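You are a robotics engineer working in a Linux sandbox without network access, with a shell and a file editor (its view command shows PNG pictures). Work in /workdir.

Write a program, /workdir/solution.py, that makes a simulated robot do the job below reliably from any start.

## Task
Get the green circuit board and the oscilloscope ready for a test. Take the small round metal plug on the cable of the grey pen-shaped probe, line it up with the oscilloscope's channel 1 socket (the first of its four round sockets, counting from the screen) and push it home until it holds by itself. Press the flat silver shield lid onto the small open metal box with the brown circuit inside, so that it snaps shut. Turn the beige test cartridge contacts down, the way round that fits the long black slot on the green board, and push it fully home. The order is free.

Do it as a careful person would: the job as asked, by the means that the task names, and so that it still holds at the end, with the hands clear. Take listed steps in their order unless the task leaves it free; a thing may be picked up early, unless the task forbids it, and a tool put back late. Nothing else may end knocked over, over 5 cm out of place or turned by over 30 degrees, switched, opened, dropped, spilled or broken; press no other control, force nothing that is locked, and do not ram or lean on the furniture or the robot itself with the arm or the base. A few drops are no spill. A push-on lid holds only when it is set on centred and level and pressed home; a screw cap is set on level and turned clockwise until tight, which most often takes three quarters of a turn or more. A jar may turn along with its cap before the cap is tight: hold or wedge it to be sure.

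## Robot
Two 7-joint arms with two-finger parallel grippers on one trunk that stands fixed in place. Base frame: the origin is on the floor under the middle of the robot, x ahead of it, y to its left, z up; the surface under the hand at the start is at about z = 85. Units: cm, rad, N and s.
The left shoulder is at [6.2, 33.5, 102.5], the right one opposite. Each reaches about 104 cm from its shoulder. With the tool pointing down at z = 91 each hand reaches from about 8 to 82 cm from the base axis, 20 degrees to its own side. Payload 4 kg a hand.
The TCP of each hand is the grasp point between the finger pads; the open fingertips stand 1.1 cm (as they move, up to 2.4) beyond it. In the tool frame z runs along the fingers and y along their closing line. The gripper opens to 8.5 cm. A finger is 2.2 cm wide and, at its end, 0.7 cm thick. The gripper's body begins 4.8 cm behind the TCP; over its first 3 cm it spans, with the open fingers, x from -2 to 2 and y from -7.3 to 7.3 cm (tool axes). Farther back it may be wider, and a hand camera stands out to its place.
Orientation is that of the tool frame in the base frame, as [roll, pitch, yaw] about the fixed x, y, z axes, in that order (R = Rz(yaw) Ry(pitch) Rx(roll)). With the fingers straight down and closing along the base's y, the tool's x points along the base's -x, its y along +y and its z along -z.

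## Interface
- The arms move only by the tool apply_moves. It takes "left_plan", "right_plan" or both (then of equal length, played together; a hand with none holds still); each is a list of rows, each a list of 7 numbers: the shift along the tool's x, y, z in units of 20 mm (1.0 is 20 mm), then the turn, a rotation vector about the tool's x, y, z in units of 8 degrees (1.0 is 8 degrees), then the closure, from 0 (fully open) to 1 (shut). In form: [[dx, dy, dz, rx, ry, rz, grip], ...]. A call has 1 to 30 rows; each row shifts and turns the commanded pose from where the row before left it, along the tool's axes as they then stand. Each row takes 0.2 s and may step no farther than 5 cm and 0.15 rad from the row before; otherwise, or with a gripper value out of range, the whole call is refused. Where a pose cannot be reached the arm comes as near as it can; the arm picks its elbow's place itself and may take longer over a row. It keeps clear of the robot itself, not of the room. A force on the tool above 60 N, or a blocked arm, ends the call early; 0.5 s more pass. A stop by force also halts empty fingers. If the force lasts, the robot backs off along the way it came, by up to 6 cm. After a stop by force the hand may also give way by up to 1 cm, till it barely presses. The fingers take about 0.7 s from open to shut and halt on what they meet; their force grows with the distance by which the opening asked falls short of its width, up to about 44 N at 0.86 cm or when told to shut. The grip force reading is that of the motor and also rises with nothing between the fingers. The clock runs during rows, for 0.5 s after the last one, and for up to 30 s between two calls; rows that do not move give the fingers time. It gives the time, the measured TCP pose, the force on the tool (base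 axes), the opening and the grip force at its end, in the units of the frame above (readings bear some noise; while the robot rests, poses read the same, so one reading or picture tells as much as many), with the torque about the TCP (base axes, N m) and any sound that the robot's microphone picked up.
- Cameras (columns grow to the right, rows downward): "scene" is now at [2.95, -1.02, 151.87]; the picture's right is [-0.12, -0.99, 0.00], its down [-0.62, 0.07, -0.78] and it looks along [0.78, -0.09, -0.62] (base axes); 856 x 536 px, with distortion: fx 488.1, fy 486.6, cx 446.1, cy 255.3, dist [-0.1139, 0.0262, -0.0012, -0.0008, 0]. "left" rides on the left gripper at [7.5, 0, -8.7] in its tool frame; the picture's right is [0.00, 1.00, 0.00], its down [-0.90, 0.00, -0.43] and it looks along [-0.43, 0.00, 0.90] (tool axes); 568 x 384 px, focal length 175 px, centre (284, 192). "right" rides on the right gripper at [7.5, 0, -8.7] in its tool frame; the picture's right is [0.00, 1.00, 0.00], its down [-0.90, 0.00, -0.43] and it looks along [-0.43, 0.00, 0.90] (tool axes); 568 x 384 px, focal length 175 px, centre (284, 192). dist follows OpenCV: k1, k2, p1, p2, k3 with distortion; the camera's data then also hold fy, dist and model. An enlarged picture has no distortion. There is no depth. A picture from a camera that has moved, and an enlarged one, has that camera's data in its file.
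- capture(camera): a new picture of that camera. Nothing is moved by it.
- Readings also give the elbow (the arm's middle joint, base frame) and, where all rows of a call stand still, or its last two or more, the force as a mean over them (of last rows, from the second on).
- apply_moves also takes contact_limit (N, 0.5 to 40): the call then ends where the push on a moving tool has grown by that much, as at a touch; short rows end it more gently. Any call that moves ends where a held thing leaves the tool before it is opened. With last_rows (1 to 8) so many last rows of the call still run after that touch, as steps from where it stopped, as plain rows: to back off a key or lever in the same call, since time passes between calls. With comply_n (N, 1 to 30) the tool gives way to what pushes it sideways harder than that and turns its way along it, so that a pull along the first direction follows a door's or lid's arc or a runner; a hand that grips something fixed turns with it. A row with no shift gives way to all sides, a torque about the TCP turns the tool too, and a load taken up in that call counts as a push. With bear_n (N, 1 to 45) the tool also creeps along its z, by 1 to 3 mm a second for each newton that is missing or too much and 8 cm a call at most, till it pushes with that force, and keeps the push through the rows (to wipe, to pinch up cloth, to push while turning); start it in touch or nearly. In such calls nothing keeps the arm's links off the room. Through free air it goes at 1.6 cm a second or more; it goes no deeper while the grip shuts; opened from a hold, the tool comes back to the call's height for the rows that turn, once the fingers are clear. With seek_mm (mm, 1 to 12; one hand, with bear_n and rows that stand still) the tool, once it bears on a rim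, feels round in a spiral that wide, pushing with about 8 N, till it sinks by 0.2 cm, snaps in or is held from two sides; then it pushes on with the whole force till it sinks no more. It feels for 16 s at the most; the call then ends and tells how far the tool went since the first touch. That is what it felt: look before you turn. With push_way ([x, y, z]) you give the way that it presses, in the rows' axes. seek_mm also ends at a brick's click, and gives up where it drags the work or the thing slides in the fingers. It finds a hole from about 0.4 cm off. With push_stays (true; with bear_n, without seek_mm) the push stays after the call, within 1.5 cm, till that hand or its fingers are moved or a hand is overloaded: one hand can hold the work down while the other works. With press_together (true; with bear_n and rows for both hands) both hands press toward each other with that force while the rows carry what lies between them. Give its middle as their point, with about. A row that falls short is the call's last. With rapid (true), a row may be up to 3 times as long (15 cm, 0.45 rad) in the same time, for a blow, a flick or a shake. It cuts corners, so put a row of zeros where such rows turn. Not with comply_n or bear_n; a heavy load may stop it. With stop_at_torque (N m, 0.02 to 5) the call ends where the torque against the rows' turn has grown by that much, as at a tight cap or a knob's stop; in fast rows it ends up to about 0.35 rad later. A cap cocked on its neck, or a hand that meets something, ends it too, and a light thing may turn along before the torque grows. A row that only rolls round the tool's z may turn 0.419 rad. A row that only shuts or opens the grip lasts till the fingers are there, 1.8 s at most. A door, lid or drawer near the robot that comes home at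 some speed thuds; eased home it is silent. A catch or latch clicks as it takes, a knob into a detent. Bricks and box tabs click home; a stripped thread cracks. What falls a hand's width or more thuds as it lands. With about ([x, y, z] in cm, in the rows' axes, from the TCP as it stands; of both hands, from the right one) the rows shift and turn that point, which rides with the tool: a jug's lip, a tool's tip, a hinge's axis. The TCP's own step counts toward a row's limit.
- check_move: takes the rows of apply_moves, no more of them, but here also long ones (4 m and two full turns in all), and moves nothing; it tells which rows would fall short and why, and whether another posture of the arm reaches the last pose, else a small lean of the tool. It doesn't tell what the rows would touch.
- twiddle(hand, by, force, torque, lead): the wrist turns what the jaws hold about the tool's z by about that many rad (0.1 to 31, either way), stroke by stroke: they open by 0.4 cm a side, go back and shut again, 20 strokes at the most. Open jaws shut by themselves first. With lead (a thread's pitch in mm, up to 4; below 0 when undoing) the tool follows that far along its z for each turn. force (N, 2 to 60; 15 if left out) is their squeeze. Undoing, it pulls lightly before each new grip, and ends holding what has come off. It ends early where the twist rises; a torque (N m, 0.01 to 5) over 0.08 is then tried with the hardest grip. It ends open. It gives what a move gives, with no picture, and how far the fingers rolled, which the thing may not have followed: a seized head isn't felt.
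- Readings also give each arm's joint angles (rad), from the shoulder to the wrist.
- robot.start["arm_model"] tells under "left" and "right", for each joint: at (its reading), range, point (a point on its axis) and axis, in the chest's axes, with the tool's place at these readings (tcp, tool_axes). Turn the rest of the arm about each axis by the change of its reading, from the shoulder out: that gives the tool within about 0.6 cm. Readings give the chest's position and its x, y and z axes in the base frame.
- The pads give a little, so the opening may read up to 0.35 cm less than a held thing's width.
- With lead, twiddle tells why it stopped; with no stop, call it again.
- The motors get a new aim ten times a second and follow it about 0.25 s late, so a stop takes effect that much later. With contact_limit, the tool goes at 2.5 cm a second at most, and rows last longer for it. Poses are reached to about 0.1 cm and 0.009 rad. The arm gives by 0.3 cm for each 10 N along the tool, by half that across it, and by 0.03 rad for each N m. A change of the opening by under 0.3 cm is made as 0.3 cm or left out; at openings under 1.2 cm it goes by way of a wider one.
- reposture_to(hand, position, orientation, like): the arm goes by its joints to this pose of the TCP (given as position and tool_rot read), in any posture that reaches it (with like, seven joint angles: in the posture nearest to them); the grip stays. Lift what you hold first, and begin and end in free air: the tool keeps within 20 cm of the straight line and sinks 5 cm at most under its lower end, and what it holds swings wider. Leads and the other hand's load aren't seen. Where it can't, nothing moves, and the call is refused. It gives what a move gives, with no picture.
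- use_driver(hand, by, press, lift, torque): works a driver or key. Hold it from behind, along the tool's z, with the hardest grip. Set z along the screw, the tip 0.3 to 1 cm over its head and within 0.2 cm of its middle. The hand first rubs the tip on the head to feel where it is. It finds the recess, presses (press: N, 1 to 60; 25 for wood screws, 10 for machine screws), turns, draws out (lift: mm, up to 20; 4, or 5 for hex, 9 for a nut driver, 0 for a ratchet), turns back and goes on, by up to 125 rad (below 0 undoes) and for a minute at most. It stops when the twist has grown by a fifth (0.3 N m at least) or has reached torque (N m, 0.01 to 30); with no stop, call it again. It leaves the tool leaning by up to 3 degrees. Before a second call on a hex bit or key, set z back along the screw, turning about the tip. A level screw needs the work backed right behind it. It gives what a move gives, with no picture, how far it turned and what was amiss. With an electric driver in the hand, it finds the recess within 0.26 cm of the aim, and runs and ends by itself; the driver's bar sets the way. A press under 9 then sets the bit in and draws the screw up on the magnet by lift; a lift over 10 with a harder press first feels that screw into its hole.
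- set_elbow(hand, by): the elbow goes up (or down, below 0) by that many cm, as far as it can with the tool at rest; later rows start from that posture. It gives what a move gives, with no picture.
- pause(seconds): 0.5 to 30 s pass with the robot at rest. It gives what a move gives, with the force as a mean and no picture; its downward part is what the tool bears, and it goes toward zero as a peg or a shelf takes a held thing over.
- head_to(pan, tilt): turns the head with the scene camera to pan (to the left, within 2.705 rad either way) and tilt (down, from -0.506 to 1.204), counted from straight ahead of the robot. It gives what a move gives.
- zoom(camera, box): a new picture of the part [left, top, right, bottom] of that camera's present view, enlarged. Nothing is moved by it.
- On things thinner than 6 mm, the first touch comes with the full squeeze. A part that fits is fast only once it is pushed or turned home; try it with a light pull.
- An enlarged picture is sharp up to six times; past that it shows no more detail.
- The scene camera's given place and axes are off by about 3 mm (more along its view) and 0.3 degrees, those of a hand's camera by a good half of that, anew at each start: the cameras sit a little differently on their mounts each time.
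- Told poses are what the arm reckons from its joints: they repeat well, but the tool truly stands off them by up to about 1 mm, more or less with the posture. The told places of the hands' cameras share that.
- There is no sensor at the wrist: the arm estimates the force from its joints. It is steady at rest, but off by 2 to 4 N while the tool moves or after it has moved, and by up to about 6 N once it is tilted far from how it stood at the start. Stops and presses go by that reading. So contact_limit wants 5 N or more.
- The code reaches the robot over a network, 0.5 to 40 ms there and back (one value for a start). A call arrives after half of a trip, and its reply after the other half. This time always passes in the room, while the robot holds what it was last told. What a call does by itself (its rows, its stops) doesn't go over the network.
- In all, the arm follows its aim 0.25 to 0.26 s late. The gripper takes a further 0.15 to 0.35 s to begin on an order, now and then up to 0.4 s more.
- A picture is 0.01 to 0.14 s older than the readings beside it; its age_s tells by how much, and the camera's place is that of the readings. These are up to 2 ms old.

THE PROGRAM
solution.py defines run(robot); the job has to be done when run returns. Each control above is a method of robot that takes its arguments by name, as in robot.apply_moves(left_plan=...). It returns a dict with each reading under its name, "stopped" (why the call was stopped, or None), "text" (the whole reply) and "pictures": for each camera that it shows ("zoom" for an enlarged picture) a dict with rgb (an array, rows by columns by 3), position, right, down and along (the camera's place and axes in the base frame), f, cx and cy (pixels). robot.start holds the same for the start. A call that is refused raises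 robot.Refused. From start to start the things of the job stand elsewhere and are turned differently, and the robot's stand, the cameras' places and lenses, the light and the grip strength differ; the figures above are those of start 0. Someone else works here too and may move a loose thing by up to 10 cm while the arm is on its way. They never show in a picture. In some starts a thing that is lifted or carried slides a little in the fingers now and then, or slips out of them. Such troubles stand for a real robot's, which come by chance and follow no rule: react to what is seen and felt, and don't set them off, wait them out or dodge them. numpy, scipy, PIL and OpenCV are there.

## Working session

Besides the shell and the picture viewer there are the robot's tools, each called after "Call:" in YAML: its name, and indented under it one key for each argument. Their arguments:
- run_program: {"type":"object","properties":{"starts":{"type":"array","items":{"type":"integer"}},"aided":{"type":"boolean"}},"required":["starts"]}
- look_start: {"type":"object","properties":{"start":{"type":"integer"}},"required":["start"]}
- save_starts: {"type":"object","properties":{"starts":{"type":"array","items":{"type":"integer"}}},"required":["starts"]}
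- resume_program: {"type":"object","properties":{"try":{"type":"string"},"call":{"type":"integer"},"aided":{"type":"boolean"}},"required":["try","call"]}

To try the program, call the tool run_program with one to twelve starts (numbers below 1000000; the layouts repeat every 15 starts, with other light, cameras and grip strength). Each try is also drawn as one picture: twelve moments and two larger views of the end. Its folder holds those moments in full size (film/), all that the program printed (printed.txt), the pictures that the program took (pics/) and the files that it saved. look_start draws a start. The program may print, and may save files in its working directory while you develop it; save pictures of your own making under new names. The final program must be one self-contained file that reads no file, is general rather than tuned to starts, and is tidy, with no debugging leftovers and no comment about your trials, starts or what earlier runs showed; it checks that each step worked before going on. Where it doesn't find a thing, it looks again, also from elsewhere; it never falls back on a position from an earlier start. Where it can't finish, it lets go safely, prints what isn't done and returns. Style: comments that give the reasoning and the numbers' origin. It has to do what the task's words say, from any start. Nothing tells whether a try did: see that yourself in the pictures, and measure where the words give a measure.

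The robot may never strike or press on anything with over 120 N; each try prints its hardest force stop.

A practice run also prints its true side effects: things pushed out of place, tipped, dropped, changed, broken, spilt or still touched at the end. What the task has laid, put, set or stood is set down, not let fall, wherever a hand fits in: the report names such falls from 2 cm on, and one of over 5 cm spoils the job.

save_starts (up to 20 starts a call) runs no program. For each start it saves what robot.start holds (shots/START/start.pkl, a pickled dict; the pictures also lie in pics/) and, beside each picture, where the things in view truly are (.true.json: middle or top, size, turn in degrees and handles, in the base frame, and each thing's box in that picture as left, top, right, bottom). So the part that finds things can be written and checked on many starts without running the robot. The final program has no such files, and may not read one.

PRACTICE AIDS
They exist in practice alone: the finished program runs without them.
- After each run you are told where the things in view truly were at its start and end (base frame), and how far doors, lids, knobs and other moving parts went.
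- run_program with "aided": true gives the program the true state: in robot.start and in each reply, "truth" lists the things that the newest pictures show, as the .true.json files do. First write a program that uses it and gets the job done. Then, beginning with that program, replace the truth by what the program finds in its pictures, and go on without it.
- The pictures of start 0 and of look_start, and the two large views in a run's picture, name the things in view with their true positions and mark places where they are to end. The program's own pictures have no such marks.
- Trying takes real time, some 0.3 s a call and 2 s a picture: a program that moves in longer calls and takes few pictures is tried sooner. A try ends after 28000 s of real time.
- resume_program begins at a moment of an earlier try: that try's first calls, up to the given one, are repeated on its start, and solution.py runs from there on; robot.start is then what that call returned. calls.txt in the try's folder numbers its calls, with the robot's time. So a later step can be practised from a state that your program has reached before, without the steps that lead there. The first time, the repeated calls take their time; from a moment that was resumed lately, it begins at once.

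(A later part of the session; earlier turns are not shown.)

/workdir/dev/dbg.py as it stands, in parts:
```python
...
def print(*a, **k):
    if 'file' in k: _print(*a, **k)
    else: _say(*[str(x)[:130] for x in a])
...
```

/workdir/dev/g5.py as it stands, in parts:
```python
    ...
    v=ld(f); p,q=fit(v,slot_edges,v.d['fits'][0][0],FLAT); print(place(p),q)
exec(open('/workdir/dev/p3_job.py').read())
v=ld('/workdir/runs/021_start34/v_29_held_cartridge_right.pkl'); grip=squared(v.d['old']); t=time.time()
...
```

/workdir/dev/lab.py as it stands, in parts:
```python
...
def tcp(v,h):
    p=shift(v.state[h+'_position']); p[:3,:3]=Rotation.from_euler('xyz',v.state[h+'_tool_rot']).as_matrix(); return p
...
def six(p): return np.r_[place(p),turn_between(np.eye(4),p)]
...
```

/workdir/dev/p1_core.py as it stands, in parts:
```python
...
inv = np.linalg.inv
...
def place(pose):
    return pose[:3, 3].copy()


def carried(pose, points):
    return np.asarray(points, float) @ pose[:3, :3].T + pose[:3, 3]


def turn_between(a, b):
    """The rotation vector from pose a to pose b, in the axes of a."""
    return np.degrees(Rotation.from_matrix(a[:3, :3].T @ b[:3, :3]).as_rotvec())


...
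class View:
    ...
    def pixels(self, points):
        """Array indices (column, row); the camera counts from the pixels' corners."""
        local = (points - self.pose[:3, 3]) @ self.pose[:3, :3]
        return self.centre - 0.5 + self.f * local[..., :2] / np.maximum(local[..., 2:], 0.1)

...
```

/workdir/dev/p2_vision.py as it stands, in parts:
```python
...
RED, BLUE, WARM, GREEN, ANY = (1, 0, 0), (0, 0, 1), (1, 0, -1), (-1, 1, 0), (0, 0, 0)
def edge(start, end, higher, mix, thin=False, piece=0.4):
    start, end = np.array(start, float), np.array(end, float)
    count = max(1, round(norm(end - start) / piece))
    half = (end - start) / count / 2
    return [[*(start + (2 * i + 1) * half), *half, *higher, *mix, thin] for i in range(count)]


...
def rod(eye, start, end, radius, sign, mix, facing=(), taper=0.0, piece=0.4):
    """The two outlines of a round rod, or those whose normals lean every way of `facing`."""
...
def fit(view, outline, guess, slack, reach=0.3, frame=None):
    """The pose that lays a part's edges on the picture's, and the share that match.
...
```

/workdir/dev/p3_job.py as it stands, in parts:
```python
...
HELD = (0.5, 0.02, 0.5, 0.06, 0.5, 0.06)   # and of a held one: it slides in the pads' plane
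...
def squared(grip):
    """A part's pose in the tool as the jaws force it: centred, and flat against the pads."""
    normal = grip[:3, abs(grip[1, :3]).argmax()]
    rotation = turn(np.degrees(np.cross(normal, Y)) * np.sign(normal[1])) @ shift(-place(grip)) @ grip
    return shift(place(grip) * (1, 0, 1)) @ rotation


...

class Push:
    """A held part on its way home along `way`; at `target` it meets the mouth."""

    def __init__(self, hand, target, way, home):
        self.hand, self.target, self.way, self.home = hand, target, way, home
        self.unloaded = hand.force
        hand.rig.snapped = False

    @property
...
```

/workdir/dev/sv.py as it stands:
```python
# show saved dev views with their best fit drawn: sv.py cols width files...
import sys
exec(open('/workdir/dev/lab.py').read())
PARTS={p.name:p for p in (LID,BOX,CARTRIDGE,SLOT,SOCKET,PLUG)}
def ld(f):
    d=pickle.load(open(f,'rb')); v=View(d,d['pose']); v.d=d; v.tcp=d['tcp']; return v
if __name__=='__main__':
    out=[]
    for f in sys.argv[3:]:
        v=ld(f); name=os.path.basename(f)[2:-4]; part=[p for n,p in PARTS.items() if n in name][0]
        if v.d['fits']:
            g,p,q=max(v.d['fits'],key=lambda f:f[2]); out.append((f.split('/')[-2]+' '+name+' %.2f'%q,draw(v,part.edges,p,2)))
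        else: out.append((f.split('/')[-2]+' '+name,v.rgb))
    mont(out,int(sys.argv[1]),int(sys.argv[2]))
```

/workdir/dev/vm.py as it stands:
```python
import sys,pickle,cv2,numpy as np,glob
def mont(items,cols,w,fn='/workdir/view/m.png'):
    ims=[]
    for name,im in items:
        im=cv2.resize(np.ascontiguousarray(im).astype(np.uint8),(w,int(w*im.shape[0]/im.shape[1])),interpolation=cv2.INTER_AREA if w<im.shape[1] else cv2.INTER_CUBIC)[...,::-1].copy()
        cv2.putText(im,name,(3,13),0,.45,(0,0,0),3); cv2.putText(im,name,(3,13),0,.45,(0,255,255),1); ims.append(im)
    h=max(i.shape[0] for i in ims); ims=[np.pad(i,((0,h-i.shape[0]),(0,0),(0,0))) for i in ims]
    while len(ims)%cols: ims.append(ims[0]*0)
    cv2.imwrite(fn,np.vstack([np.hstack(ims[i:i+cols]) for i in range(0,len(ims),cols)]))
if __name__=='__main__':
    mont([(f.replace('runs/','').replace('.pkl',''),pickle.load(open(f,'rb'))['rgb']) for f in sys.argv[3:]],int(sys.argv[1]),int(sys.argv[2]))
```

```bash
cd /workdir && cat dev/lab.py; ls runs | tail -20; ls runs/02[0-2]_*/v_*cartridge_right.pkl | wc -l; ls runs/02[0-2]_*/v_*done_cartridge.pkl | wc -l; for d in runs/02[12]_*; do echo $d; grep -E "(SLID|grip) right cartridge|DONE cartridge" $d/log.txt | cut -c1-170; done
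```

```text
import sys,pickle,glob,time
sys.path.insert(0,'/workdir/dev')
exec(open('/workdir/dev/p1_core.py').read())
import os
if os.path.exists('/workdir/dev/p2_vision.py'): exec(open('/workdir/dev/p2_vision.py').read())
from vm import mont
np.set_printoptions(precision=3,suppress=True,linewidth=170)
RUNS=sorted(glob.glob('/workdir/runs/01[78]_start*'),key=lambda r:int(r.split('start')[1])%15)
def load(run,name):
    d=pickle.load(open(f'{run}/v_{name}.pkl','rb')); v=View(d,d['pose']); v.state=d['state']; return v
def tcp(v,h):
    p=shift(v.state[h+'_position']); p[:3,:3]=Rotation.from_euler('xyz',v.state[h+'_tool_rot']).as_matrix(); return p
def truth(run): return pickle.load(open(f'{run}/v_truth.pkl','rb'))
def back(v,pix,point,normal):
    d=v.pose[:3,:3]@np.r_[(np.asarray(pix)+.5-v.centre)/v.f,1]; o=place(v.pose)
    return o+d*((np.asarray(point)-o)@normal)/(d@normal)
def draw(view,outline,pose,k=1,reach=.04):
    P=np.array(outline(carried(inv(pose),place(view.pose))),float); n,q,ok=trace(view,pose,P,reach)
    im=cv2.resize(view.rgb.astype(np.uint8),None,fx=k,fy=k,interpolation=cv2.INTER_CUBIC)
    for a,b,o in zip(view.pixels(carried(pose,P[:,:3]-.6*P[:,3:6])),view.pixels(carried(pose,P[:,:3]+.6*P[:,3:6])),ok):
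        cv2.line(im,tuple((((a+.5)*k-.5)*16).astype(int).tolist()),tuple((((b+.5)*k-.5)*16).astype(int).tolist()),(0,255,0) if o else (255,0,0),1,cv2.LINE_AA,4)
    return im
def six(p): return np.r_[place(p),turn_between(np.eye(4),p)]
def refine(items,model,dims,free,rounds=3,reach=.12):
    """items: list of [views,guess,slack]; joint fit of the poses and of the model's dims"""
    dims=dict(dims); ch=np.zeros((len(items),6)); mv=lambda i,c: items[i][1]@shift(c[:3])@turn(c[3:])
    for r in np.geomspace(reach,.04,rounds):
        for it in range(3):
            A=np.eye(len(free))*1e-2; B=np.zeros(len(free)); keep=[]; allr=[]
            for i,(views,g,sl) in enumerate(items):
                M=[]
                for v in views:
                    eye=carried(inv(mv(i,ch[i])),place(v.pose)); P=np.array(model(eye,**dims),float); M.append((v,eye,len(P))+trace(v,mv(i,ch[i]),P,r))
                def res(c,d,cache={}):
                    out=[]
                    for v,eye,n,nr,q,ok in M:
                        P=np.array(model(eye,**d),float)
                        if len(P)!=n: return None
                        pts=carried(mv(i,c),P[ok,:3]); out.append(((v.pixels(pts)-q)*nr).sum(1)*v.depth(pts)/v.f)
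                    return np.concatenate(out)
                r0=res(ch[i],dims); s=max(r/4,.012); w=1/(1+(r0/s)**2)**2/s**2; allr.append(r0)
                Jp=np.array([(res(ch[i]+e*1e-4,dims)-r0)/1e-4 for e in np.eye(6)]).T
                Jd=np.array([(res(ch[i],{**dims,k:dims[k]+1e-5})-r0)/1e-5 for k in free]).T.reshape(len(r0),len(free))
                pr=(.3/np.array(sl,float))**2; H=Jp.T@(Jp*w[:,None])+np.diag(pr); b=Jp.T@(w*r0)+pr*ch[i]; C=Jp.T@(Jd*w[:,None])
                A+=Jd.T@(Jd*w[:,None])-C.T@np.linalg.solve(H,C); B+=Jd.T@(w*r0)-C.T@np.linalg.solve(H,b); keep.append((H,b,C))
            dd=-np.linalg.solve(A,B) if free else np.zeros(0)
            for k,x in zip(free,dd): dims[k]+=x
            for i,(H,b,C) in enumerate(keep): ch[i]-=np.linalg.solve(H,b+C@dd)
    allr=np.concatenate(allr); print({k:round(float(x),3) for k,x in dims.items()},'med',np.median(abs(allr)).round(4),'n',len(allr))
    return dims,[mv(i,c) for i,c in enumerate(ch)]
_C={}
def cal(run,h):
    if (run,h) not in _C:
        v=load(run,'fingers_'+h); v.pose=HAND_CAMERA; p,q=fit(v,finger_edges,np.eye(4),[.3,.3,.3,.01,.01,.01],.6); p,q=fit(v,finger_edges,p,[.3,.3,.3,.01,.01,.01],.3); _C[run,h]=inv(p)@HAND_CAMERA
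    return _C[run,h]
def cview(run,name):
    h='left' if name[:3] in('lid','box','car') else 'right'; v=load(run,name); v.pose=tcp(v,h)@cal(run,h); v.tcp=tcp(v,h); return v
FLAT=[1,1,.3,.2,.2,10]
import json
def pics(r):
    out=[]
    for f in sorted(glob.glob(f'{r}/pics/*_zoom.json')):
        d=json.load(open(f)); d['rgb']=cv2.imread(f[:-4]+'png')[...,::-1]; v=View(d); v.name=os.path.basename(f)[:3]; out.append(v)
    return out
020_start19
020_start28
021_start30
021_start31
021_start34
021_start38
021_start40
021_start43
022_start34
022_start47
022_start48
022_start49
022_start50
022_start51
022_start52
022_start54
022_start56
022_start57
022_start58
022_start59
65
17
runs/021_start30
108.8 grip right cartridge v17 [-0.05 -0.01 -0.08] [0.34 0.2  0.04] match 0.89 4 open 1.41
120.8 grip right cartridge v20 [-0.02  0.01  0.01] [-0.32  0.52 -0.06] match 0.73 4 open 1.41
136.7 DONE cartridge call 101 by sight moved [ 0.05  0.02 -0.05  0.48  0.05 -1.98] match 0.78 at [51.48  2.8  90.63]
runs/021_start31
115.0 grip right cartridge v18 [-0.01 -0.01  0.01] [-0.    0.2   0.04] match 0.81 4 open 1.4
127.8 grip right cartridge v21 [-0.02  0.01  0.02] [ 0.09 -0.16 -0.19] match 0.73 4 open 1.4
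147.5 DONE cartridge call 106 by sight moved [-0.06  0.   -0.01  0.44 -0.26 -0.55] match 0.81 at [60.19  4.82 90.61]
runs/021_start34
107.8 grip right cartridge v17 [-0.08 -0.02 -0.05] [ 0.04  0.33 -0.05] match 0.94 4 open 1.41
124.4 grip right cartridge v22 [-0.    0.02 -0.02] [-0.08  0.08 -0.03] match 0.81 4 open 1.41
136.5 grip right cartridge v23 [-0.01 -0.   -0.03] [ 0.14  1.03 -0.04] match 0.75 4 open 1.41
167.7 grip right cartridge v28 [-0.01  0.01 -0.02] [-0.14  0.48  0.03] match 0.84 4 open 1.41
185.5 SLID right cartridge v29 [-0.18 -0.   -1.02] [ 0.   -0.06  0.1 ] match 0.48 46 open 1.41
269.0 SLID right cartridge v39 [-0.72 -0.   -0.68] [0.01 0.72 0.01] match 0.56 46 open 1.41
288.4 grip right cartridge v40 [0.04 0.01 0.18] [ 0.03  0.14 -0.07] match 0.56 46 open 1.41
306.2 grip right cartridge v43 [-0.    0.    0.03] [-0.05  1.29  0.03] match 0.56 46 open 1.41
323.7 SLID right cartridge v44 [-0.34 -0.01 -0.49] [ 0.05  3.82 -0.08] match 0.80 46 open 1.41
357.6 grip right cartridge v47 [-0.02  0.01  0.01] [-0.03  0.02 -0.  ] match 0.83 4 open 1.41
runs/021_start38
106.6 grip right cartridge v17 [ 0.13 -0.01 -0.02] [0.25 0.61 0.15] match 0.83 4 open 1.4
119.5 grip right cartridge v20 [-0.05  0.    0.03] [-0.26  0.07 -0.1 ] match 0.78 4 open 1.4
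137.3 DONE cartridge call 102 by sight moved [ 0.04  0.05 -0.02  0.35  0.19  0.03] match 0.83 at [60.26 -5.1  90.57]
runs/021_start40
109.4 grip right cartridge v18 [-0.13 -0.02 -0.01] [-0.14  0.05  0.18] match 0.84 4 open 1.4
122.5 grip right cartridge v21 [-0.01  0.   -0.01] [ 0.09  0.17 -0.2 ] match 0.86 4 open 1.4
139.6 DONE cartridge call 105 by sight moved [ 0.02 -0.03 -0.02  0.6  -0.03 -0.26] match 0.86 at [60.15  9.9  90.68]
runs/021_start43
106.2 grip right cartridge v17 [ 0.1  -0.01 -0.02] [0.05 0.71 0.05] match 0.84 4 open 1.4
121.3 grip right cartridge v20 [-0.04 -0.   -0.  ] [-0.03  0.28  0.14] match 0.78 4 open 1.4
140.5 DONE cartridge call 102 by sight moved [ 0.02  0.02  0.02 -0.16  0.14 -0.89] match 0.95 at [72.34 -0.51 90.64]
runs/022_start34
109.2 grip right cartridge v17 [-0.08 -0.01 -0.05] [ 0.19  0.09 -0.08] match 0.92 4 open 1.41
124.2 grip right cartridge v20 [ 0.    0.02 -0.03] [-0.19  0.3  -0.01] match 0.80 4 open 1.41
145.7 DONE cartridge call 107 by sight moved [ 0.02  0.01  0.04 -0.38  0.2  -1.06] match 0.95 at [77.3   1.59 90.77]
runs/022_start47
111.1 grip right cartridge v17 [ 0.01 -0.01 -0.03] [0.07 0.53 0.11] match 0.83 4 open 1.4
123.8 grip right cartridge v20 [-0.01  0.    0.02] [-0.05 -0.47 -0.08] match 0.81 4 open 1.4
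141.9 DONE cartridge call 104 by sight moved [ 0.04 -0.01 -0.03  0.48 -0.11 -0.64] match 0.88 at [60.27 -0.19 90.65]
runs/022_start48
114.9 grip right cartridge v17 [ 0.05 -0.01 -0.06] [0.17 0.3  0.07] match 0.84 4 open 1.41
127.9 grip right cartridge v20 [-0.02  0.01  0.01] [-0.06 -0.03 -0.2 ] match 0.78 4 open 1.41
146.8 DONE cartridge call 105 by sight moved [ 0.01 -0.08 -0.01  0.5  -0.1  -1.92] match 0.84 at [60.2   4.68 90.58]
runs/022_start49
110.5 grip right cartridge v17 [ 0.01 -0.01  0.05] [ 0.18 -0.49  0.17] match 0.92 4 open 1.41
125.8 SLID right cartridge v20 [ 0.56 -0.02 -0.14] [-0.03  0.8  -0.4 ] match 0.80 4 open 1.41
139.5 SLID right cartridge v21 [-0.56  0.03  0.07] [-0.08  0.93  0.23] match 0.84 4 open 1.41
151.3 grip right cartridge v24 [-0.01  0.    0.  ] [-0.05  0.05  0.02] match 0.78 4 open 1.41
171.1 DONE cartridge call 129 by sight moved [-0.   -0.01  0.03 -0.44  0.01  0.32] match 0.89 at [77.26  1.55 90.53]
runs/022_start50
132.1 grip right cartridge v17 [-0.14 -0.01 -0.01] [0.07 0.27 0.18] match 0.88 4 open 1.4
144.9 grip right cartridge v20 [-0.01 -0.    0.01] [ 0.02 -0.33 -0.1 ] match 0.81 4 open 1.4
162.6 DONE cartridge call 128 by sight moved [ 0.03 -0.02 -0.05  0.59 -0.03 -0.8 ] match 0.81 at [60.18 -0.23 90.48]
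runs/022_start51
121.5 grip right cartridge v20 [ 0.02  0.01 -0.07] [ 0.11  0.32 -0.08] match 0.83 4 open 1.39
134.3 SLID right cartridge v23 [-0.14 -0.01  0.46] [-0.15  0.19  0.  ] match 0.83 4 open 1.39
151.6 DONE cartridge call 115 by sight moved [ 0.04  0.   -0.02  0.35 -0.12 -0.54] match 0.89 at [60.21  4.76 90.59]
runs/022_start52
106.0 grip right cartridge v17 [ 0.1  -0.01 -0.03] [-0.02  0.37  0.26] match 0.78 4 open 1.4
118.8 grip right cartridge v20 [-0.03  0.02 -0.03] [ 0.15  0.29 -0.45] match 0.78 4 open 1.4
136.7 DONE cartridge call 102 by sight moved [-0.08 -0.05 -0.01  0.44  0.07 -0.87] match 0.89 at [60.24  4.62 90.59]
runs/022_start54
107.4 grip right cartridge v17 [ 0.01 -0.01 -0.06] [-0.03  0.23  0.27] match 0.80 4 open 1.39
120.2 grip right cartridge v20 [-0.02 -0.01  0.02] [-0.05 -0.19 -0.22] match 0.81 4 open 1.39
138.8 DONE cartridge call 105 by sight moved [ 0.04  0.01 -0.05  0.6   0.61 -0.64] match 0.86 at [60.27  4.79 90.6 ]
runs/022_start56
161.7 grip right cartridge v16 [ 0.   -0.01 -0.07] [-0.02  0.07 -0.03] match 0.83 4 open 1.4
174.4 grip right cartridge v19 [-0.01  0.01  0.02] [-0.01 -0.01  0.01] match 0.77 4 open 1.4
193.5 DONE cartridge call 162 by sight moved [ 0.51  0.38 -0.19 -0.05 -2.84 -2.55] match 0.81 at [63.53  8.15 91.15]
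runs/022_start57
109.8 grip right cartridge v17 [-0.01 -0.01 -0.04] [ 0.14 -0.08 -0.03] match 0.75 4 open 1.4
122.7 SLID right cartridge v20 [-0.03 -0.02 -0.64] [ -0.13 -23.57  -0.12] match 0.71 71 open 1.4
139.9 SLID right cartridge v21 [0.06 0.05 0.62] [ 0.35 22.88  0.09] match 0.84 71 open 1.4
157.3 grip right cartridge v24 [-0.04 -0.    0.01] [-0.12  0.29 -0.27] match 0.81 4 open 1.4
174.4 DONE cartridge call 126 by sight moved [ 0.03 -0.04 -0.02  0.07 -0.36 -0.76] match 0.88 at [60.26  4.8  90.64]
runs/022_start58
108.8 grip right cartridge v17 [-0.14 -0.01  0.05] [ 0.16  0.56 -0.11] match 0.92 4 open 1.41
123.6 grip right cartridge v20 [-0.01 -0.   -0.01] [-0.09  0.42  0.29] match 0.84 4 open 1.41
143.0 DONE cartridge call 105 by sight moved [-0.   -0.01  0.01 -0.12  0.02 -0.5 ] match 0.94 at [72.43 -0.51 90.66]
runs/022_start59
109.0 grip right cartridge v17 [ 0.03 -0.02 -0.01] [ 0.13  0.03 -0.05] match 0.88 4 open 1.39
122.0 grip right cartridge v20 [-0.01 -0.   -0.01] [-0.16  0.08 -0.05] match 0.77 4 open 1.39
141.3 DONE cartridge call 105 by sight moved [-0.01  0.01 -0.05  0.73  0.32 -0.17] match 0.80 at [62.79  2.94 90.59]
```

```bash
cd /workdir/runs && python3 - <<'E'
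exec(open('/workdir/dev/sv.py').read().split("if __name__")[0])
fs=['022_start49/v_20_held_cartridge_right.pkl','022_start57/v_20_held_cartridge_right.pkl','022_start51/v_23_held_cartridge_right.pkl','021_start34/v_29_held_cartridge_right.pkl','022_start48/v_17_held_cartridge_right.pkl','022_start52/v_20_held_cartridge_right.pkl']
out=[]
for f in fs:
    v=ld(f); out.append((f[:16],v.rgb.astype(np.uint8)))
    print(carried(inv(v.tcp@v.d['old']),place(v.pose)), v.f, v.rgb.shape)
mont(out,2,1700)
E
```

```text
[ 6.548 10.425  0.023] 409.6 (384, 568, 3)
[10.101  7.646 -0.349] 397.5 (384, 568, 3)
[10.321  7.401 -0.082] 402.3 (384, 568, 3)
[ 6.482 10.727  0.004] 419.3 (384, 568, 3)
[10.154  7.433  0.064] 397.5 (384, 568, 3)
[ 9.841  7.361 -0.05 ] 386.1 (384, 568, 3)
```

View /workdir/view/m.png

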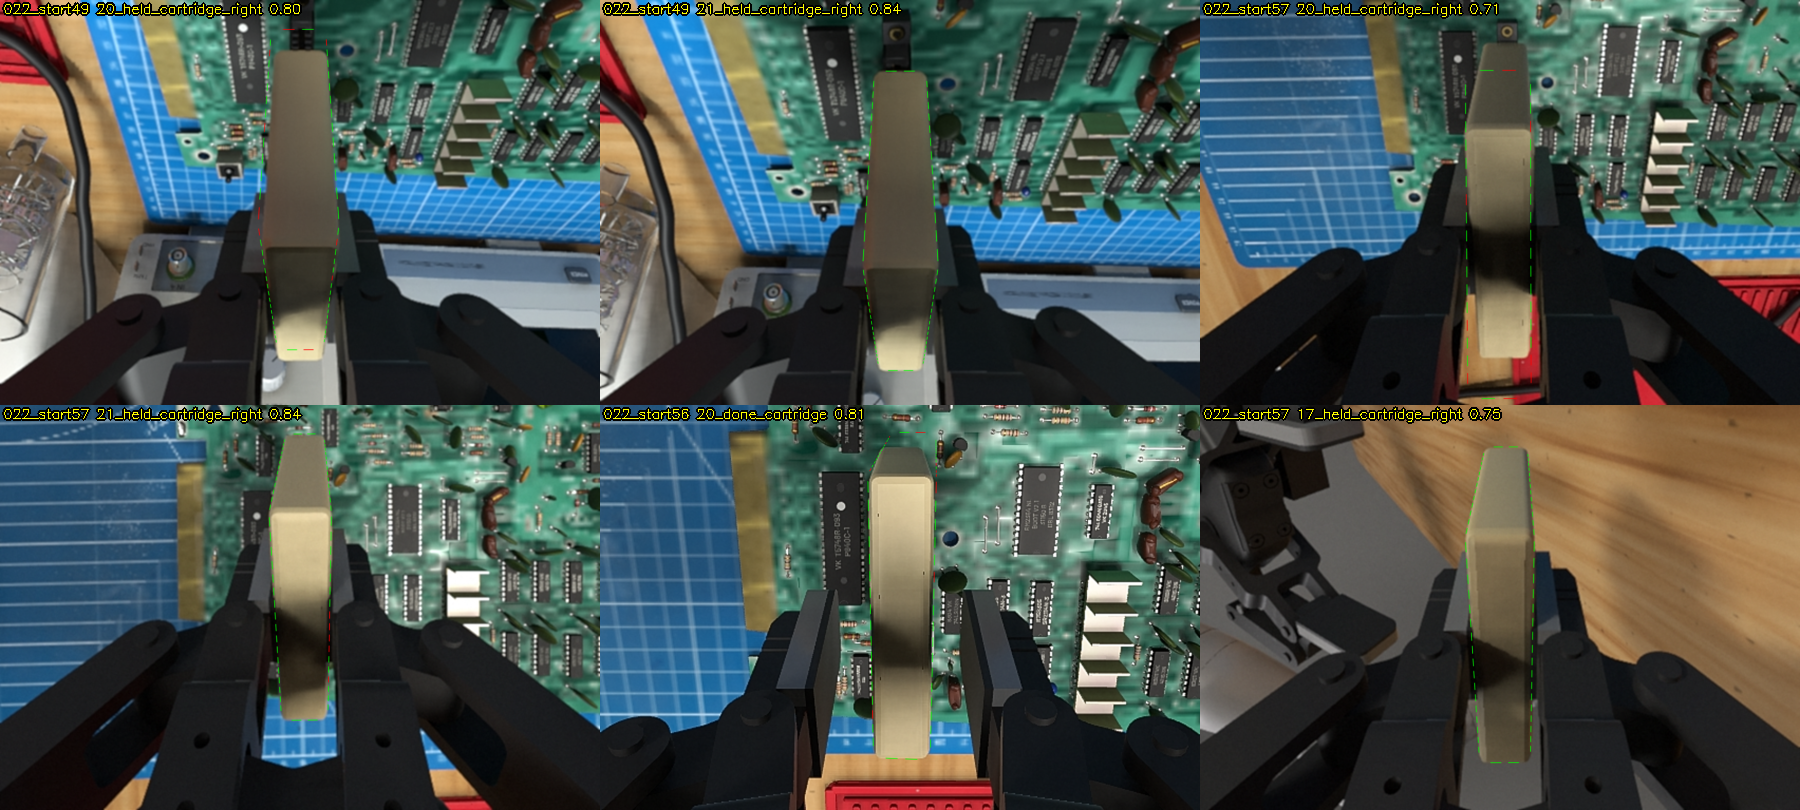

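```bash
cd /workdir/runs && cat > /workdir/dev/h1.py <<'E'
exec(open('/workdir/dev/sv.py').read().split("if __name__")[0])
src=open('/workdir/dev/p3_job.py').read(); exec(src.split('class Push')[0])
fs=sorted(glob.glob('/workdir/runs/02[0-2]_*/v_*cartridge_right.pkl'))
def blk(eye,size,radius,sign,mix,pieces_):
    core=np.array(size)/2-radius; out=[]
    for along,pc in zip((X,Y,Z),pieces_):
        first=np.roll(along,1)
        for facing in itertools.product((first,-first),(np.roll(first,1),-np.roll(first,1))):
            middle=sum(facing)*core
            out+=rod(eye,middle-along*core,middle+along*core,radius,sign,mix,facing,piece=pc)
    return out
def model(eye,cx=2.835,cy=3.535):
    p=blk(eye,(5.8,7.2,1.4),.22,1,ANY,(.6,.6,.1))
    s=np.sign(eye[1])
    return p+edge((cx,s*cy,-.4),(cx,s*cy,.4),X,ANY,piece=.1)
if __name__=='__main__':
    out=[]
    for f in fs:
        v=ld(f); name=f.split('runs/')[1][:18]
        old=squared(v.d['old']); new=v.d['grip']
        r=[fit(v,model,v.tcp@squared(g),HELD,frame=v.tcp) for g in (old,new)]
        print(name,'old %.2f new %.2f'%(r[0][1],r[1][1]), six(inv(v.tcp)@r[0][0]@inv(old))[[0,2,4]], six(inv(v.tcp)@r[1][0]@inv(squared(new)))[[0,2,4]])
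E
python3 /workdir/dev/h1.py
```

```text
020_start16/v_09_h old 0.84 new 0.84 [ 0.198 -0.099 -1.132] [ 0.084  0.143 -1.678]
020_start16/v_12_h old 0.78 new 0.78 [ 0.062  0.012 -0.741] [ 0.065  0.018 -1.562]
020_start16/v_13_h old 0.71 new 0.71 [ 0.102  0.031 -0.32 ] [0.105 0.045 0.003]
020_start16/v_14_h old 0.71 new 0.71 [ 0.089  0.037 -0.444] [ 0.107  0.047 -0.084]
020_start16/v_15_h old 0.84 new 0.84 [ 0.084  0.047 -0.969] [ 0.018  0.043 -0.434]
020_start17/v_09_h old 0.76 new 0.76 [ 0.09  -0.043 -1.251] [ 0.095  0.137 -1.773]
020_start17/v_12_h old 0.65 new 0.65 [0.129 0.018 0.916] [0.149 0.018 0.481]
020_start17/v_13_h old 0.84 new 0.84 [ 0.068  0.085 -1.947] [ 0.028  0.112 -0.266]
020_start17/v_14_h old 0.84 new 0.84 [ 0.043  0.073 -0.226] [ 0.047  0.083 -0.091]
020_start19/v_09_h old 0.70 new 0.70 [-0.071  0.206 -0.211] [0.029 0.029 0.217]
020_start19/v_12_h old 0.58 new 0.76 [-0.007  0.18   0.233] [-0.019  0.041  0.806]
020_start19/v_13_h old 0.72 new 0.62 [-0.031  0.074  0.454] [ 0.092 -0.074 -1.194]
020_start19/v_14_h old 0.66 new 0.60 [-0.28  -0.062 -0.6  ] [ 0.103  0.001 -0.677]
020_start28/v_09_h old 0.74 new 0.74 [-0.085  0.225 -0.199] [ 0.034  0.075 -0.713]
020_start28/v_12_h old 0.74 new 0.74 [ 0.188 -0.303 -0.956] [-0.001  0.068 -0.382]
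020_start28/v_13_h old 0.81 new 0.48 [-0.015  0.109 -0.45 ] [0.019 0.123 0.019]
020_start28/v_14_h old 0.56 new 0.64 [-0.119  0.294 -0.549] [-0.079  0.204  0.427]
021_start30/v_17_h old 0.88 new 0.82 [ 0.005 -0.065 -1.091] [-0.102 -0.026  1.921]
021_start30/v_20_h old 0.85 new 0.85 [-0.004  0.027 -0.198] [ 0.032  0.017 -0.714]
021_start31/v_18_h old 0.85 new 0.91 [ 0.062  0.035 -1.305] [-0.091 -0.012  1.589]
021_start31/v_21_h old 0.87 new 0.87 [-0.002  0.029 -0.387] [ 0.01   0.007 -0.225]
021_start34/v_17_h old 0.97 new 0.97 [-0.099 -0.042  0.329] [-0.005  0.006 -0.001]
021_start34/v_22_h old 0.90 new 0.90 [-0.003 -0.    -0.124] [ 0.     0.016 -0.203]
021_start34/v_23_h old 0.88 new 0.88 [-0.037  0.011  0.651] [ 0.001  0.025 -0.374]
021_start34/v_28_h old 0.91 new 0.91 [-0.023  0.012  0.132] [ 0.     0.025 -0.343]
021_start34/v_29_h old 0.53 new 0.46 [0.076 0.202 0.813] [-0.002  0.009  0.075]
021_start34/v_39_h old 0.44 new 0.32 [-0.056 -0.189 -0.541] [-0.118 -0.014 -0.252]
021_start34/v_40_h old 0.44 new 0.43 [ 0.399 -0.439 -0.03 ] [ 0.321 -0.526 -1.165]
021_start34/v_43_h old 0.59 new 0.51 [ 0.36  -0.624 -0.119] [ 0.182 -0.063  1.255]
021_start34/v_44_h old 0.50 new 0.56 [ 0.271 -0.325  1.299] [-0.199  0.114 -0.028]
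021_start34/v_47_h old 0.56 new 0.56 [-0.204  0.116  0.036] [-0.188  0.107  0.012]
021_start38/v_17_h old 0.87 new 0.90 [0.014 0.012 1.3  ] [ 0.046  0.047 -1.823]
021_start38/v_20_h old 0.88 new 0.88 [-0.002  0.03  -0.606] [ 0.048 -0.003 -0.681]
021_start40/v_18_h old 0.90 new 0.91 [-0.059  0.009 -1.237] [-0.078  0.004  1.111]
021_start40/v_21_h old 0.87 new 0.87 [ 0.008  0.002 -0.342] [ 0.019  0.012 -0.512]
021_start43/v_17_h old 0.91 new 0.91 [0.036 0.01  0.991] [-0.046  0.022  0.282]
021_start43/v_20_h old 0.82 new 0.82 [ 0.     0.024 -0.848] [ 0.044  0.026 -1.125]
022_start34/v_17_h old 0.96 new 0.96 [-0.089 -0.041  0.142] [-0.006  0.003  0.048]
022_start34/v_20_h old 0.88 new 0.88 [-0.004 -0.003  0.017] [-0.001  0.022 -0.281]
022_start47/v_17_h old 0.88 new 0.91 [ 0.067 -0.001 -1.007] [-0.064 -0.002  1.014]
022_start47/v_20_h old 0.87 new 0.87 [-0.003  0.028 -0.408] [-0.01   0.009  0.06 ]
022_start48/v_17_h old 0.90 new 0.90 [-0.066 -0.05   1.58 ] [-0.103  0.01   1.281]
022_start48/v_20_h old 0.85 new 0.85 [-0.003  0.028 -0.536] [ 0.015  0.016 -0.507]
022_start49/v_17_h old 0.96 new 0.96 [ 0.014  0.036 -0.214] [-0.009 -0.012  0.28 ]
022_start49/v_20_h old 0.93 new 0.65 [-0.004 -0.02   0.239] [ 0.053 -0.402 -0.01 ]
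022_start49/v_21_h old 0.62 new 0.91 [-0.132 -0.169 -0.928] [ 0.002  0.015 -0.247]
022_start49/v_24_h old 0.88 new 0.88 [-0.009  0.018 -0.222] [ 0.004  0.014 -0.268]
022_start50/v_17_h old 0.88 new 0.88 [-0.097  0.01  -0.911] [ 0.053  0.022 -1.182]
022_start50/v_20_h old 0.88 new 0.88 [-0.02   0.018 -0.062] [-0.019  0.004  0.267]
022_start51/v_20_h old 0.94 new 0.94 [ 0.072 -0.024 -1.468] [ 0.06   0.042 -1.789]
022_start51/v_23_h old 0.93 new 0.93 [-0.13   0.466 -0.112] [ 0.02   0.004 -0.301]
022_start52/v_17_h old 0.90 new 0.88 [-0.038 -0.014  1.869] [ 0.037  0.051 -1.549]
022_start52/v_20_h old 0.84 new 0.84 [ 0.004 -0.024 -0.446] [ 0.037  0.011 -0.738]
022_start54/v_17_h old 0.88 new 0.91 [ 0.074 -0.036 -1.206] [-0.092 -0.004  1.515]
022_start54/v_20_h old 0.90 new 0.90 [-0.007  0.031 -0.391] [ 0.004  0.007 -0.201]
022_start56/v_16_h old 0.87 new 0.87 [ 0.056 -0.056 -1.022] [ 0.054  0.015 -1.091]
022_start56/v_19_h old 0.82 new 0.82 [-0.008  0.019 -0.12 ] [ 0.005  0.002 -0.111]
022_start57/v_17_h old 0.82 new 0.81 [ 0.033  0.003 -1.688] [-0.106  0.008  1.277]
022_start57/v_20_h old 0.85 new 0.52 [-0.027  0.036 -0.451] [ 0.079  0.006 -0.779]
022_start57/v_21_h old 0.40 new 0.90 [-0.   -0.02 -0.09] [-0.023 -0.008  0.461]
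022_start57/v_24_h old 0.81 new 0.81 [-0.047  0.023  0.151] [-0.001  0.01  -0.14 ]
022_start58/v_17_h old 0.99 new 0.99 [-0.14   0.082  0.01 ] [ 0.011  0.028 -0.548]
022_start58/v_20_h old 0.94 new 0.94 [ 0.01   0.023 -0.66 ] [ 0.036  0.037 -1.074]
022_start59/v_17_h old 0.90 new 0.90 [ 0.078  0.013 -1.157] [ 0.05   0.023 -1.192]
022_start59/v_20_h old 0.87 new 0.87 [ 0.003 -0.009 -0.097] [ 0.011  0.    -0.175]
```

```bash
cd /workdir/runs && cat > /workdir/dev/h2.py <<'E'
exec(open('/workdir/dev/h1.py').read().split("if __name__=='__main__':\n    out")[0])
def m0(eye): return blk(eye,(5.8,7.2,1.4),.22,1,ANY,(.6,.6,.1))
def m1(eye): return blk(eye,(5.8,7.2,1.4),.22,1,ANY,(.6,.6,.07))
def m2(eye): return blk(eye,(5.8,7.2,1.4),.22,1,ANY,(.4,.4,.07))
fs=[f for f in fs if '/020_' not in f]
if __name__=='__main__':
  for f in fs:
    v=ld(f); name=f.split('runs/')[1][:18]
    old=squared(v.d['old']); new=v.d['grip']; s=''
    for m in (m0,m1):
        r=[fit(v,m,v.tcp@squared(g),HELD,frame=v.tcp) for g in (old,new)]
        d=inv(v.tcp)@r[0][0]
        s+=' | old %.2f new %.2f '%(r[0][1],r[1][1])+str(np.r_[(place(d)-place(old))[[0,2]],turn_between(np.eye(4),d@inv(old))[1]].round(2))
    print(name,s)
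E
python3 /workdir/dev/h2.py
```

```text
021_start30/v_17_h  | old 0.90 new 0.90 [-0.06 -0.08  0.11] | old 0.91 new 0.91 [-0.06 -0.08  0.11]
021_start30/v_20_h  | old 0.78 new 0.80 [-0.02  0.02  0.25] | old 0.81 new 0.81 [-0.02  0.02  0.25]
021_start31/v_18_h  | old 0.88 new 0.88 [-0.01  0.02  0.03] | old 0.90 new 0.90 [-0.01  0.02  0.03]
021_start31/v_21_h  | old 0.82 new 0.85 [-0.03  0.02  0.27] | old 0.85 new 0.85 [-0.03  0.02  0.29]
021_start34/v_17_h  | old 0.97 new 0.97 [-0.09 -0.04  0.26] | old 0.97 new 0.97 [-0.09 -0.04  0.26]
021_start34/v_22_h  | old 0.88 new 0.88 [-0.   -0.02  0.22] | old 0.90 new 0.90 [-0.   -0.02  0.22]
021_start34/v_23_h  | old 0.88 new 0.87 [-0.01 -0.03  1.11] | old 0.90 new 0.88 [-0.02 -0.03  1.12]
021_start34/v_28_h  | old 0.88 new 0.88 [-0.02 -0.01  0.47] | old 0.90 new 0.90 [-0.02 -0.01  0.48]
021_start34/v_29_h  | old 0.60 new 0.52 [0.1  0.19 0.82] | old 0.60 new 0.53 [0.09 0.2  0.8 ]
021_start34/v_39_h  | old 0.53 new 0.40 [-0.06 -0.19 -0.53] | old 0.53 new 0.31 [-0.06 -0.19 -0.57]
021_start34/v_40_h  | old 0.47 new 0.52 [ 0.37 -0.38 -0.79] | old 0.50 new 0.54 [ 0.37 -0.38 -0.8 ]
021_start34/v_43_h  | old 0.52 new 0.57 [ 0.36 -0.62  0.07] | old 0.56 new 0.59 [ 0.36 -0.62  0.01]
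021_start34/v_44_h  | old 0.55 new 0.63 [ 0.17 -0.11 -0.92] | old 0.53 new 0.59 [ 0.21 -0.2   0.01]
021_start34/v_47_h  | old 0.60 new 0.60 [-0.02  0.01  0.01] | old 0.54 new 0.54 [-0.02  0.01  0.  ]
021_start38/v_17_h  | old 0.90 new 0.90 [ 0.1   0.03 -0.63] | old 0.91 new 0.91 [ 0.1   0.03 -0.63]
021_start38/v_20_h  | old 0.87 new 0.87 [-0.03  0.03 -0.16] | old 0.88 new 0.88 [-0.03  0.03 -0.15]
021_start40/v_18_h  | old 0.90 new 0.90 [-0.13  0.   -0.12] | old 0.91 new 0.91 [-0.13  0.01 -0.14]
021_start40/v_21_h  | old 0.85 new 0.85 [-0.02 -0.    0.38] | old 0.85 new 0.85 [-0.03  0.    0.34]
021_start43/v_17_h  | old 0.90 new 0.90 [0.06 0.   1.02] | old 0.91 new 0.91 [0.06 0.   1.03]
021_start43/v_20_h  | old 0.83 new 0.83 [-0.03 -0.    0.23] | old 0.85 new 0.85 [-0.03 -0.    0.23]
022_start34/v_17_h  | old 0.93 new 0.93 [-0.09 -0.04  0.13] | old 0.94 new 0.94 [-0.09 -0.04  0.13]
022_start34/v_20_h  | old 0.85 new 0.85 [ 0.   -0.03  0.43] | old 0.87 new 0.87 [ 0.   -0.03  0.43]
022_start47/v_17_h  | old 0.88 new 0.90 [ 0.01 -0.01  0.26] | old 0.90 new 0.91 [ 0.01 -0.01  0.26]
022_start47/v_20_h  | old 0.87 new 0.87 [-0.01  0.03 -0.62] | old 0.88 new 0.88 [-0.01  0.03 -0.61]
022_start48/v_17_h  | old 0.87 new 0.88 [ 0.03 -0.03 -0.39] | old 0.88 new 0.90 [ 0.03 -0.03 -0.4 ]
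022_start48/v_20_h  | old 0.82 new 0.82 [-0.02  0.03 -0.25] | old 0.84 new 0.84 [-0.02  0.03 -0.24]
022_start49/v_17_h  | old 0.97 new 0.97 [ 0.01  0.05 -0.45] | old 0.97 new 0.97 [ 0.01  0.05 -0.45]
022_start49/v_20_h  | old 0.90 new 0.73 [ 0.01 -0.04  0.57] | old 0.91 new 0.75 [ 0.01 -0.04  0.57]
022_start49/v_21_h  | old 0.70 new 0.88 [-0.16 -0.15 -0.93] | old 0.75 new 0.90 [-0.15 -0.16 -0.76]
022_start49/v_24_h  | old 0.85 new 0.85 [-0.01  0.    0.05] | old 0.87 new 0.87 [-0.01  0.    0.07]
022_start50/v_17_h  | old 0.90 new 0.90 [-0.15  0.    0.07] | old 0.91 new 0.91 [-0.15  0.    0.06]
022_start50/v_20_h  | old 0.88 new 0.87 [-0.02  0.02 -0.  ] | old 0.90 new 0.88 [-0.03  0.02  0.08]
022_start51/v_20_h  | old 0.88 new 0.88 [-0.   -0.03 -0.31] | old 0.93 new 0.90 [-0.   -0.03 -0.31]
022_start51/v_23_h  | old 0.93 new 0.93 [-0.14  0.46  0.27] | old 0.94 new 0.94 [-0.14  0.46  0.27]
022_start52/v_17_h  | old 0.88 new 0.88 [ 0.07  0.02 -0.37] | old 0.88 new 0.88 [ 0.07  0.02 -0.41]
022_start52/v_20_h  | old 0.82 new 0.80 [-0.02 -0.03 -0.12] | old 0.84 new 0.82 [-0.02 -0.03 -0.11]
022_start54/v_17_h  | old 0.88 new 0.88 [ 0.   -0.05  0.07] | old 0.90 new 0.90 [ 0.   -0.05  0.06]
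022_start54/v_20_h  | old 0.87 new 0.87 [-0.03  0.03  0.18] | old 0.90 new 0.90 [-0.03  0.03  0.19]
022_start56/v_16_h  | old 0.83 new 0.83 [-0.01 -0.05 -0.23] | old 0.85 new 0.85 [-0.01 -0.05 -0.24]
022_start56/v_19_h  | old 0.80 new 0.80 [-0.01  0.02 -0.08] | old 0.82 new 0.82 [-0.01  0.02 -0.07]
022_start57/v_17_h  | old 0.85 new 0.85 [-0.04 -0.01 -0.57] | old 0.87 new 0.87 [-0.04 -0.01 -0.58]
022_start57/v_20_h  | old 0.82 new 0.62 [-0.04  0.04 -0.37] | old 0.84 new 0.60 [-0.04  0.04 -0.37]
022_start57/v_21_h  | old 0.48 new 0.83 [-0.   -0.02 -0.09] | old 0.48 new 0.82 [-0.01 -0.02 -0.16]
022_start57/v_24_h  | old 0.78 new 0.78 [-0.04  0.02  0.13] | old 0.81 new 0.81 [-0.04  0.02  0.14]
022_start58/v_17_h  | old 0.97 new 0.97 [-0.14  0.06  0.55] | old 0.97 new 0.97 [-0.14  0.06  0.56]
022_start58/v_20_h  | old 0.92 new 0.92 [-0.01 -0.01  0.31] | old 0.93 new 0.93 [-0.01 -0.01  0.31]
022_start59/v_17_h  | old 0.90 new 0.90 [ 0.02  0.01 -0.24] | old 0.91 new 0.91 [ 0.02  0.01 -0.25]
022_start59/v_20_h  | old 0.85 new 0.85 [-0.01 -0.01  0.24] | old 0.87 new 0.87 [-0.01 -0.01  0.25]
```

```bash
cd /workdir/runs && cat > /workdir/dev/h3.py <<'E'
exec(open('/workdir/dev/h2.py').read().split("if __name__=='__main__':\n  for")[0])
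rows=[]
th=np.radians(np.linspace(0,90,35))
path=np.r_[[(2.9,y,0) for y in np.arange(2.38,3.38,.01)],[(2.68+.22*np.cos(t),3.38+.22*np.sin(t),0) for t in th],[(x,3.6,0) for x in np.arange(2.68,1.68,-.01)]]
for f in fs:
    v=ld(f); r=max([fit(v,m1,v.tcp@squared(g),HELD,frame=v.tcp) for g in (v.d['old'],v.d['grip'])],key=lambda f:f[1])
    if r[1]<.78: continue
    im=[]
    for z in np.linspace(-.4,.4,16):
        px=v.pixels(carried(r[0],path+(0,0,z))); im.append(np.stack([map_coordinates(v.rgb[...,c],px.T[::-1],order=1) for c in range(3)],-1))
    im=np.array(im); im=im*150/im.mean(); rows.append(im); rows.append(np.zeros((1,len(path),3)))
im=np.vstack(rows).clip(0,255).astype(np.uint8); im[:8,100]=im[:8,135]=(255,0,0)
cv2.imwrite('/workdir/view/m.png',cv2.resize(im,None,fx=4,fy=1.3)[...,::-1])
E
python3 /workdir/dev/h3.py
```

```text
(no output)
```

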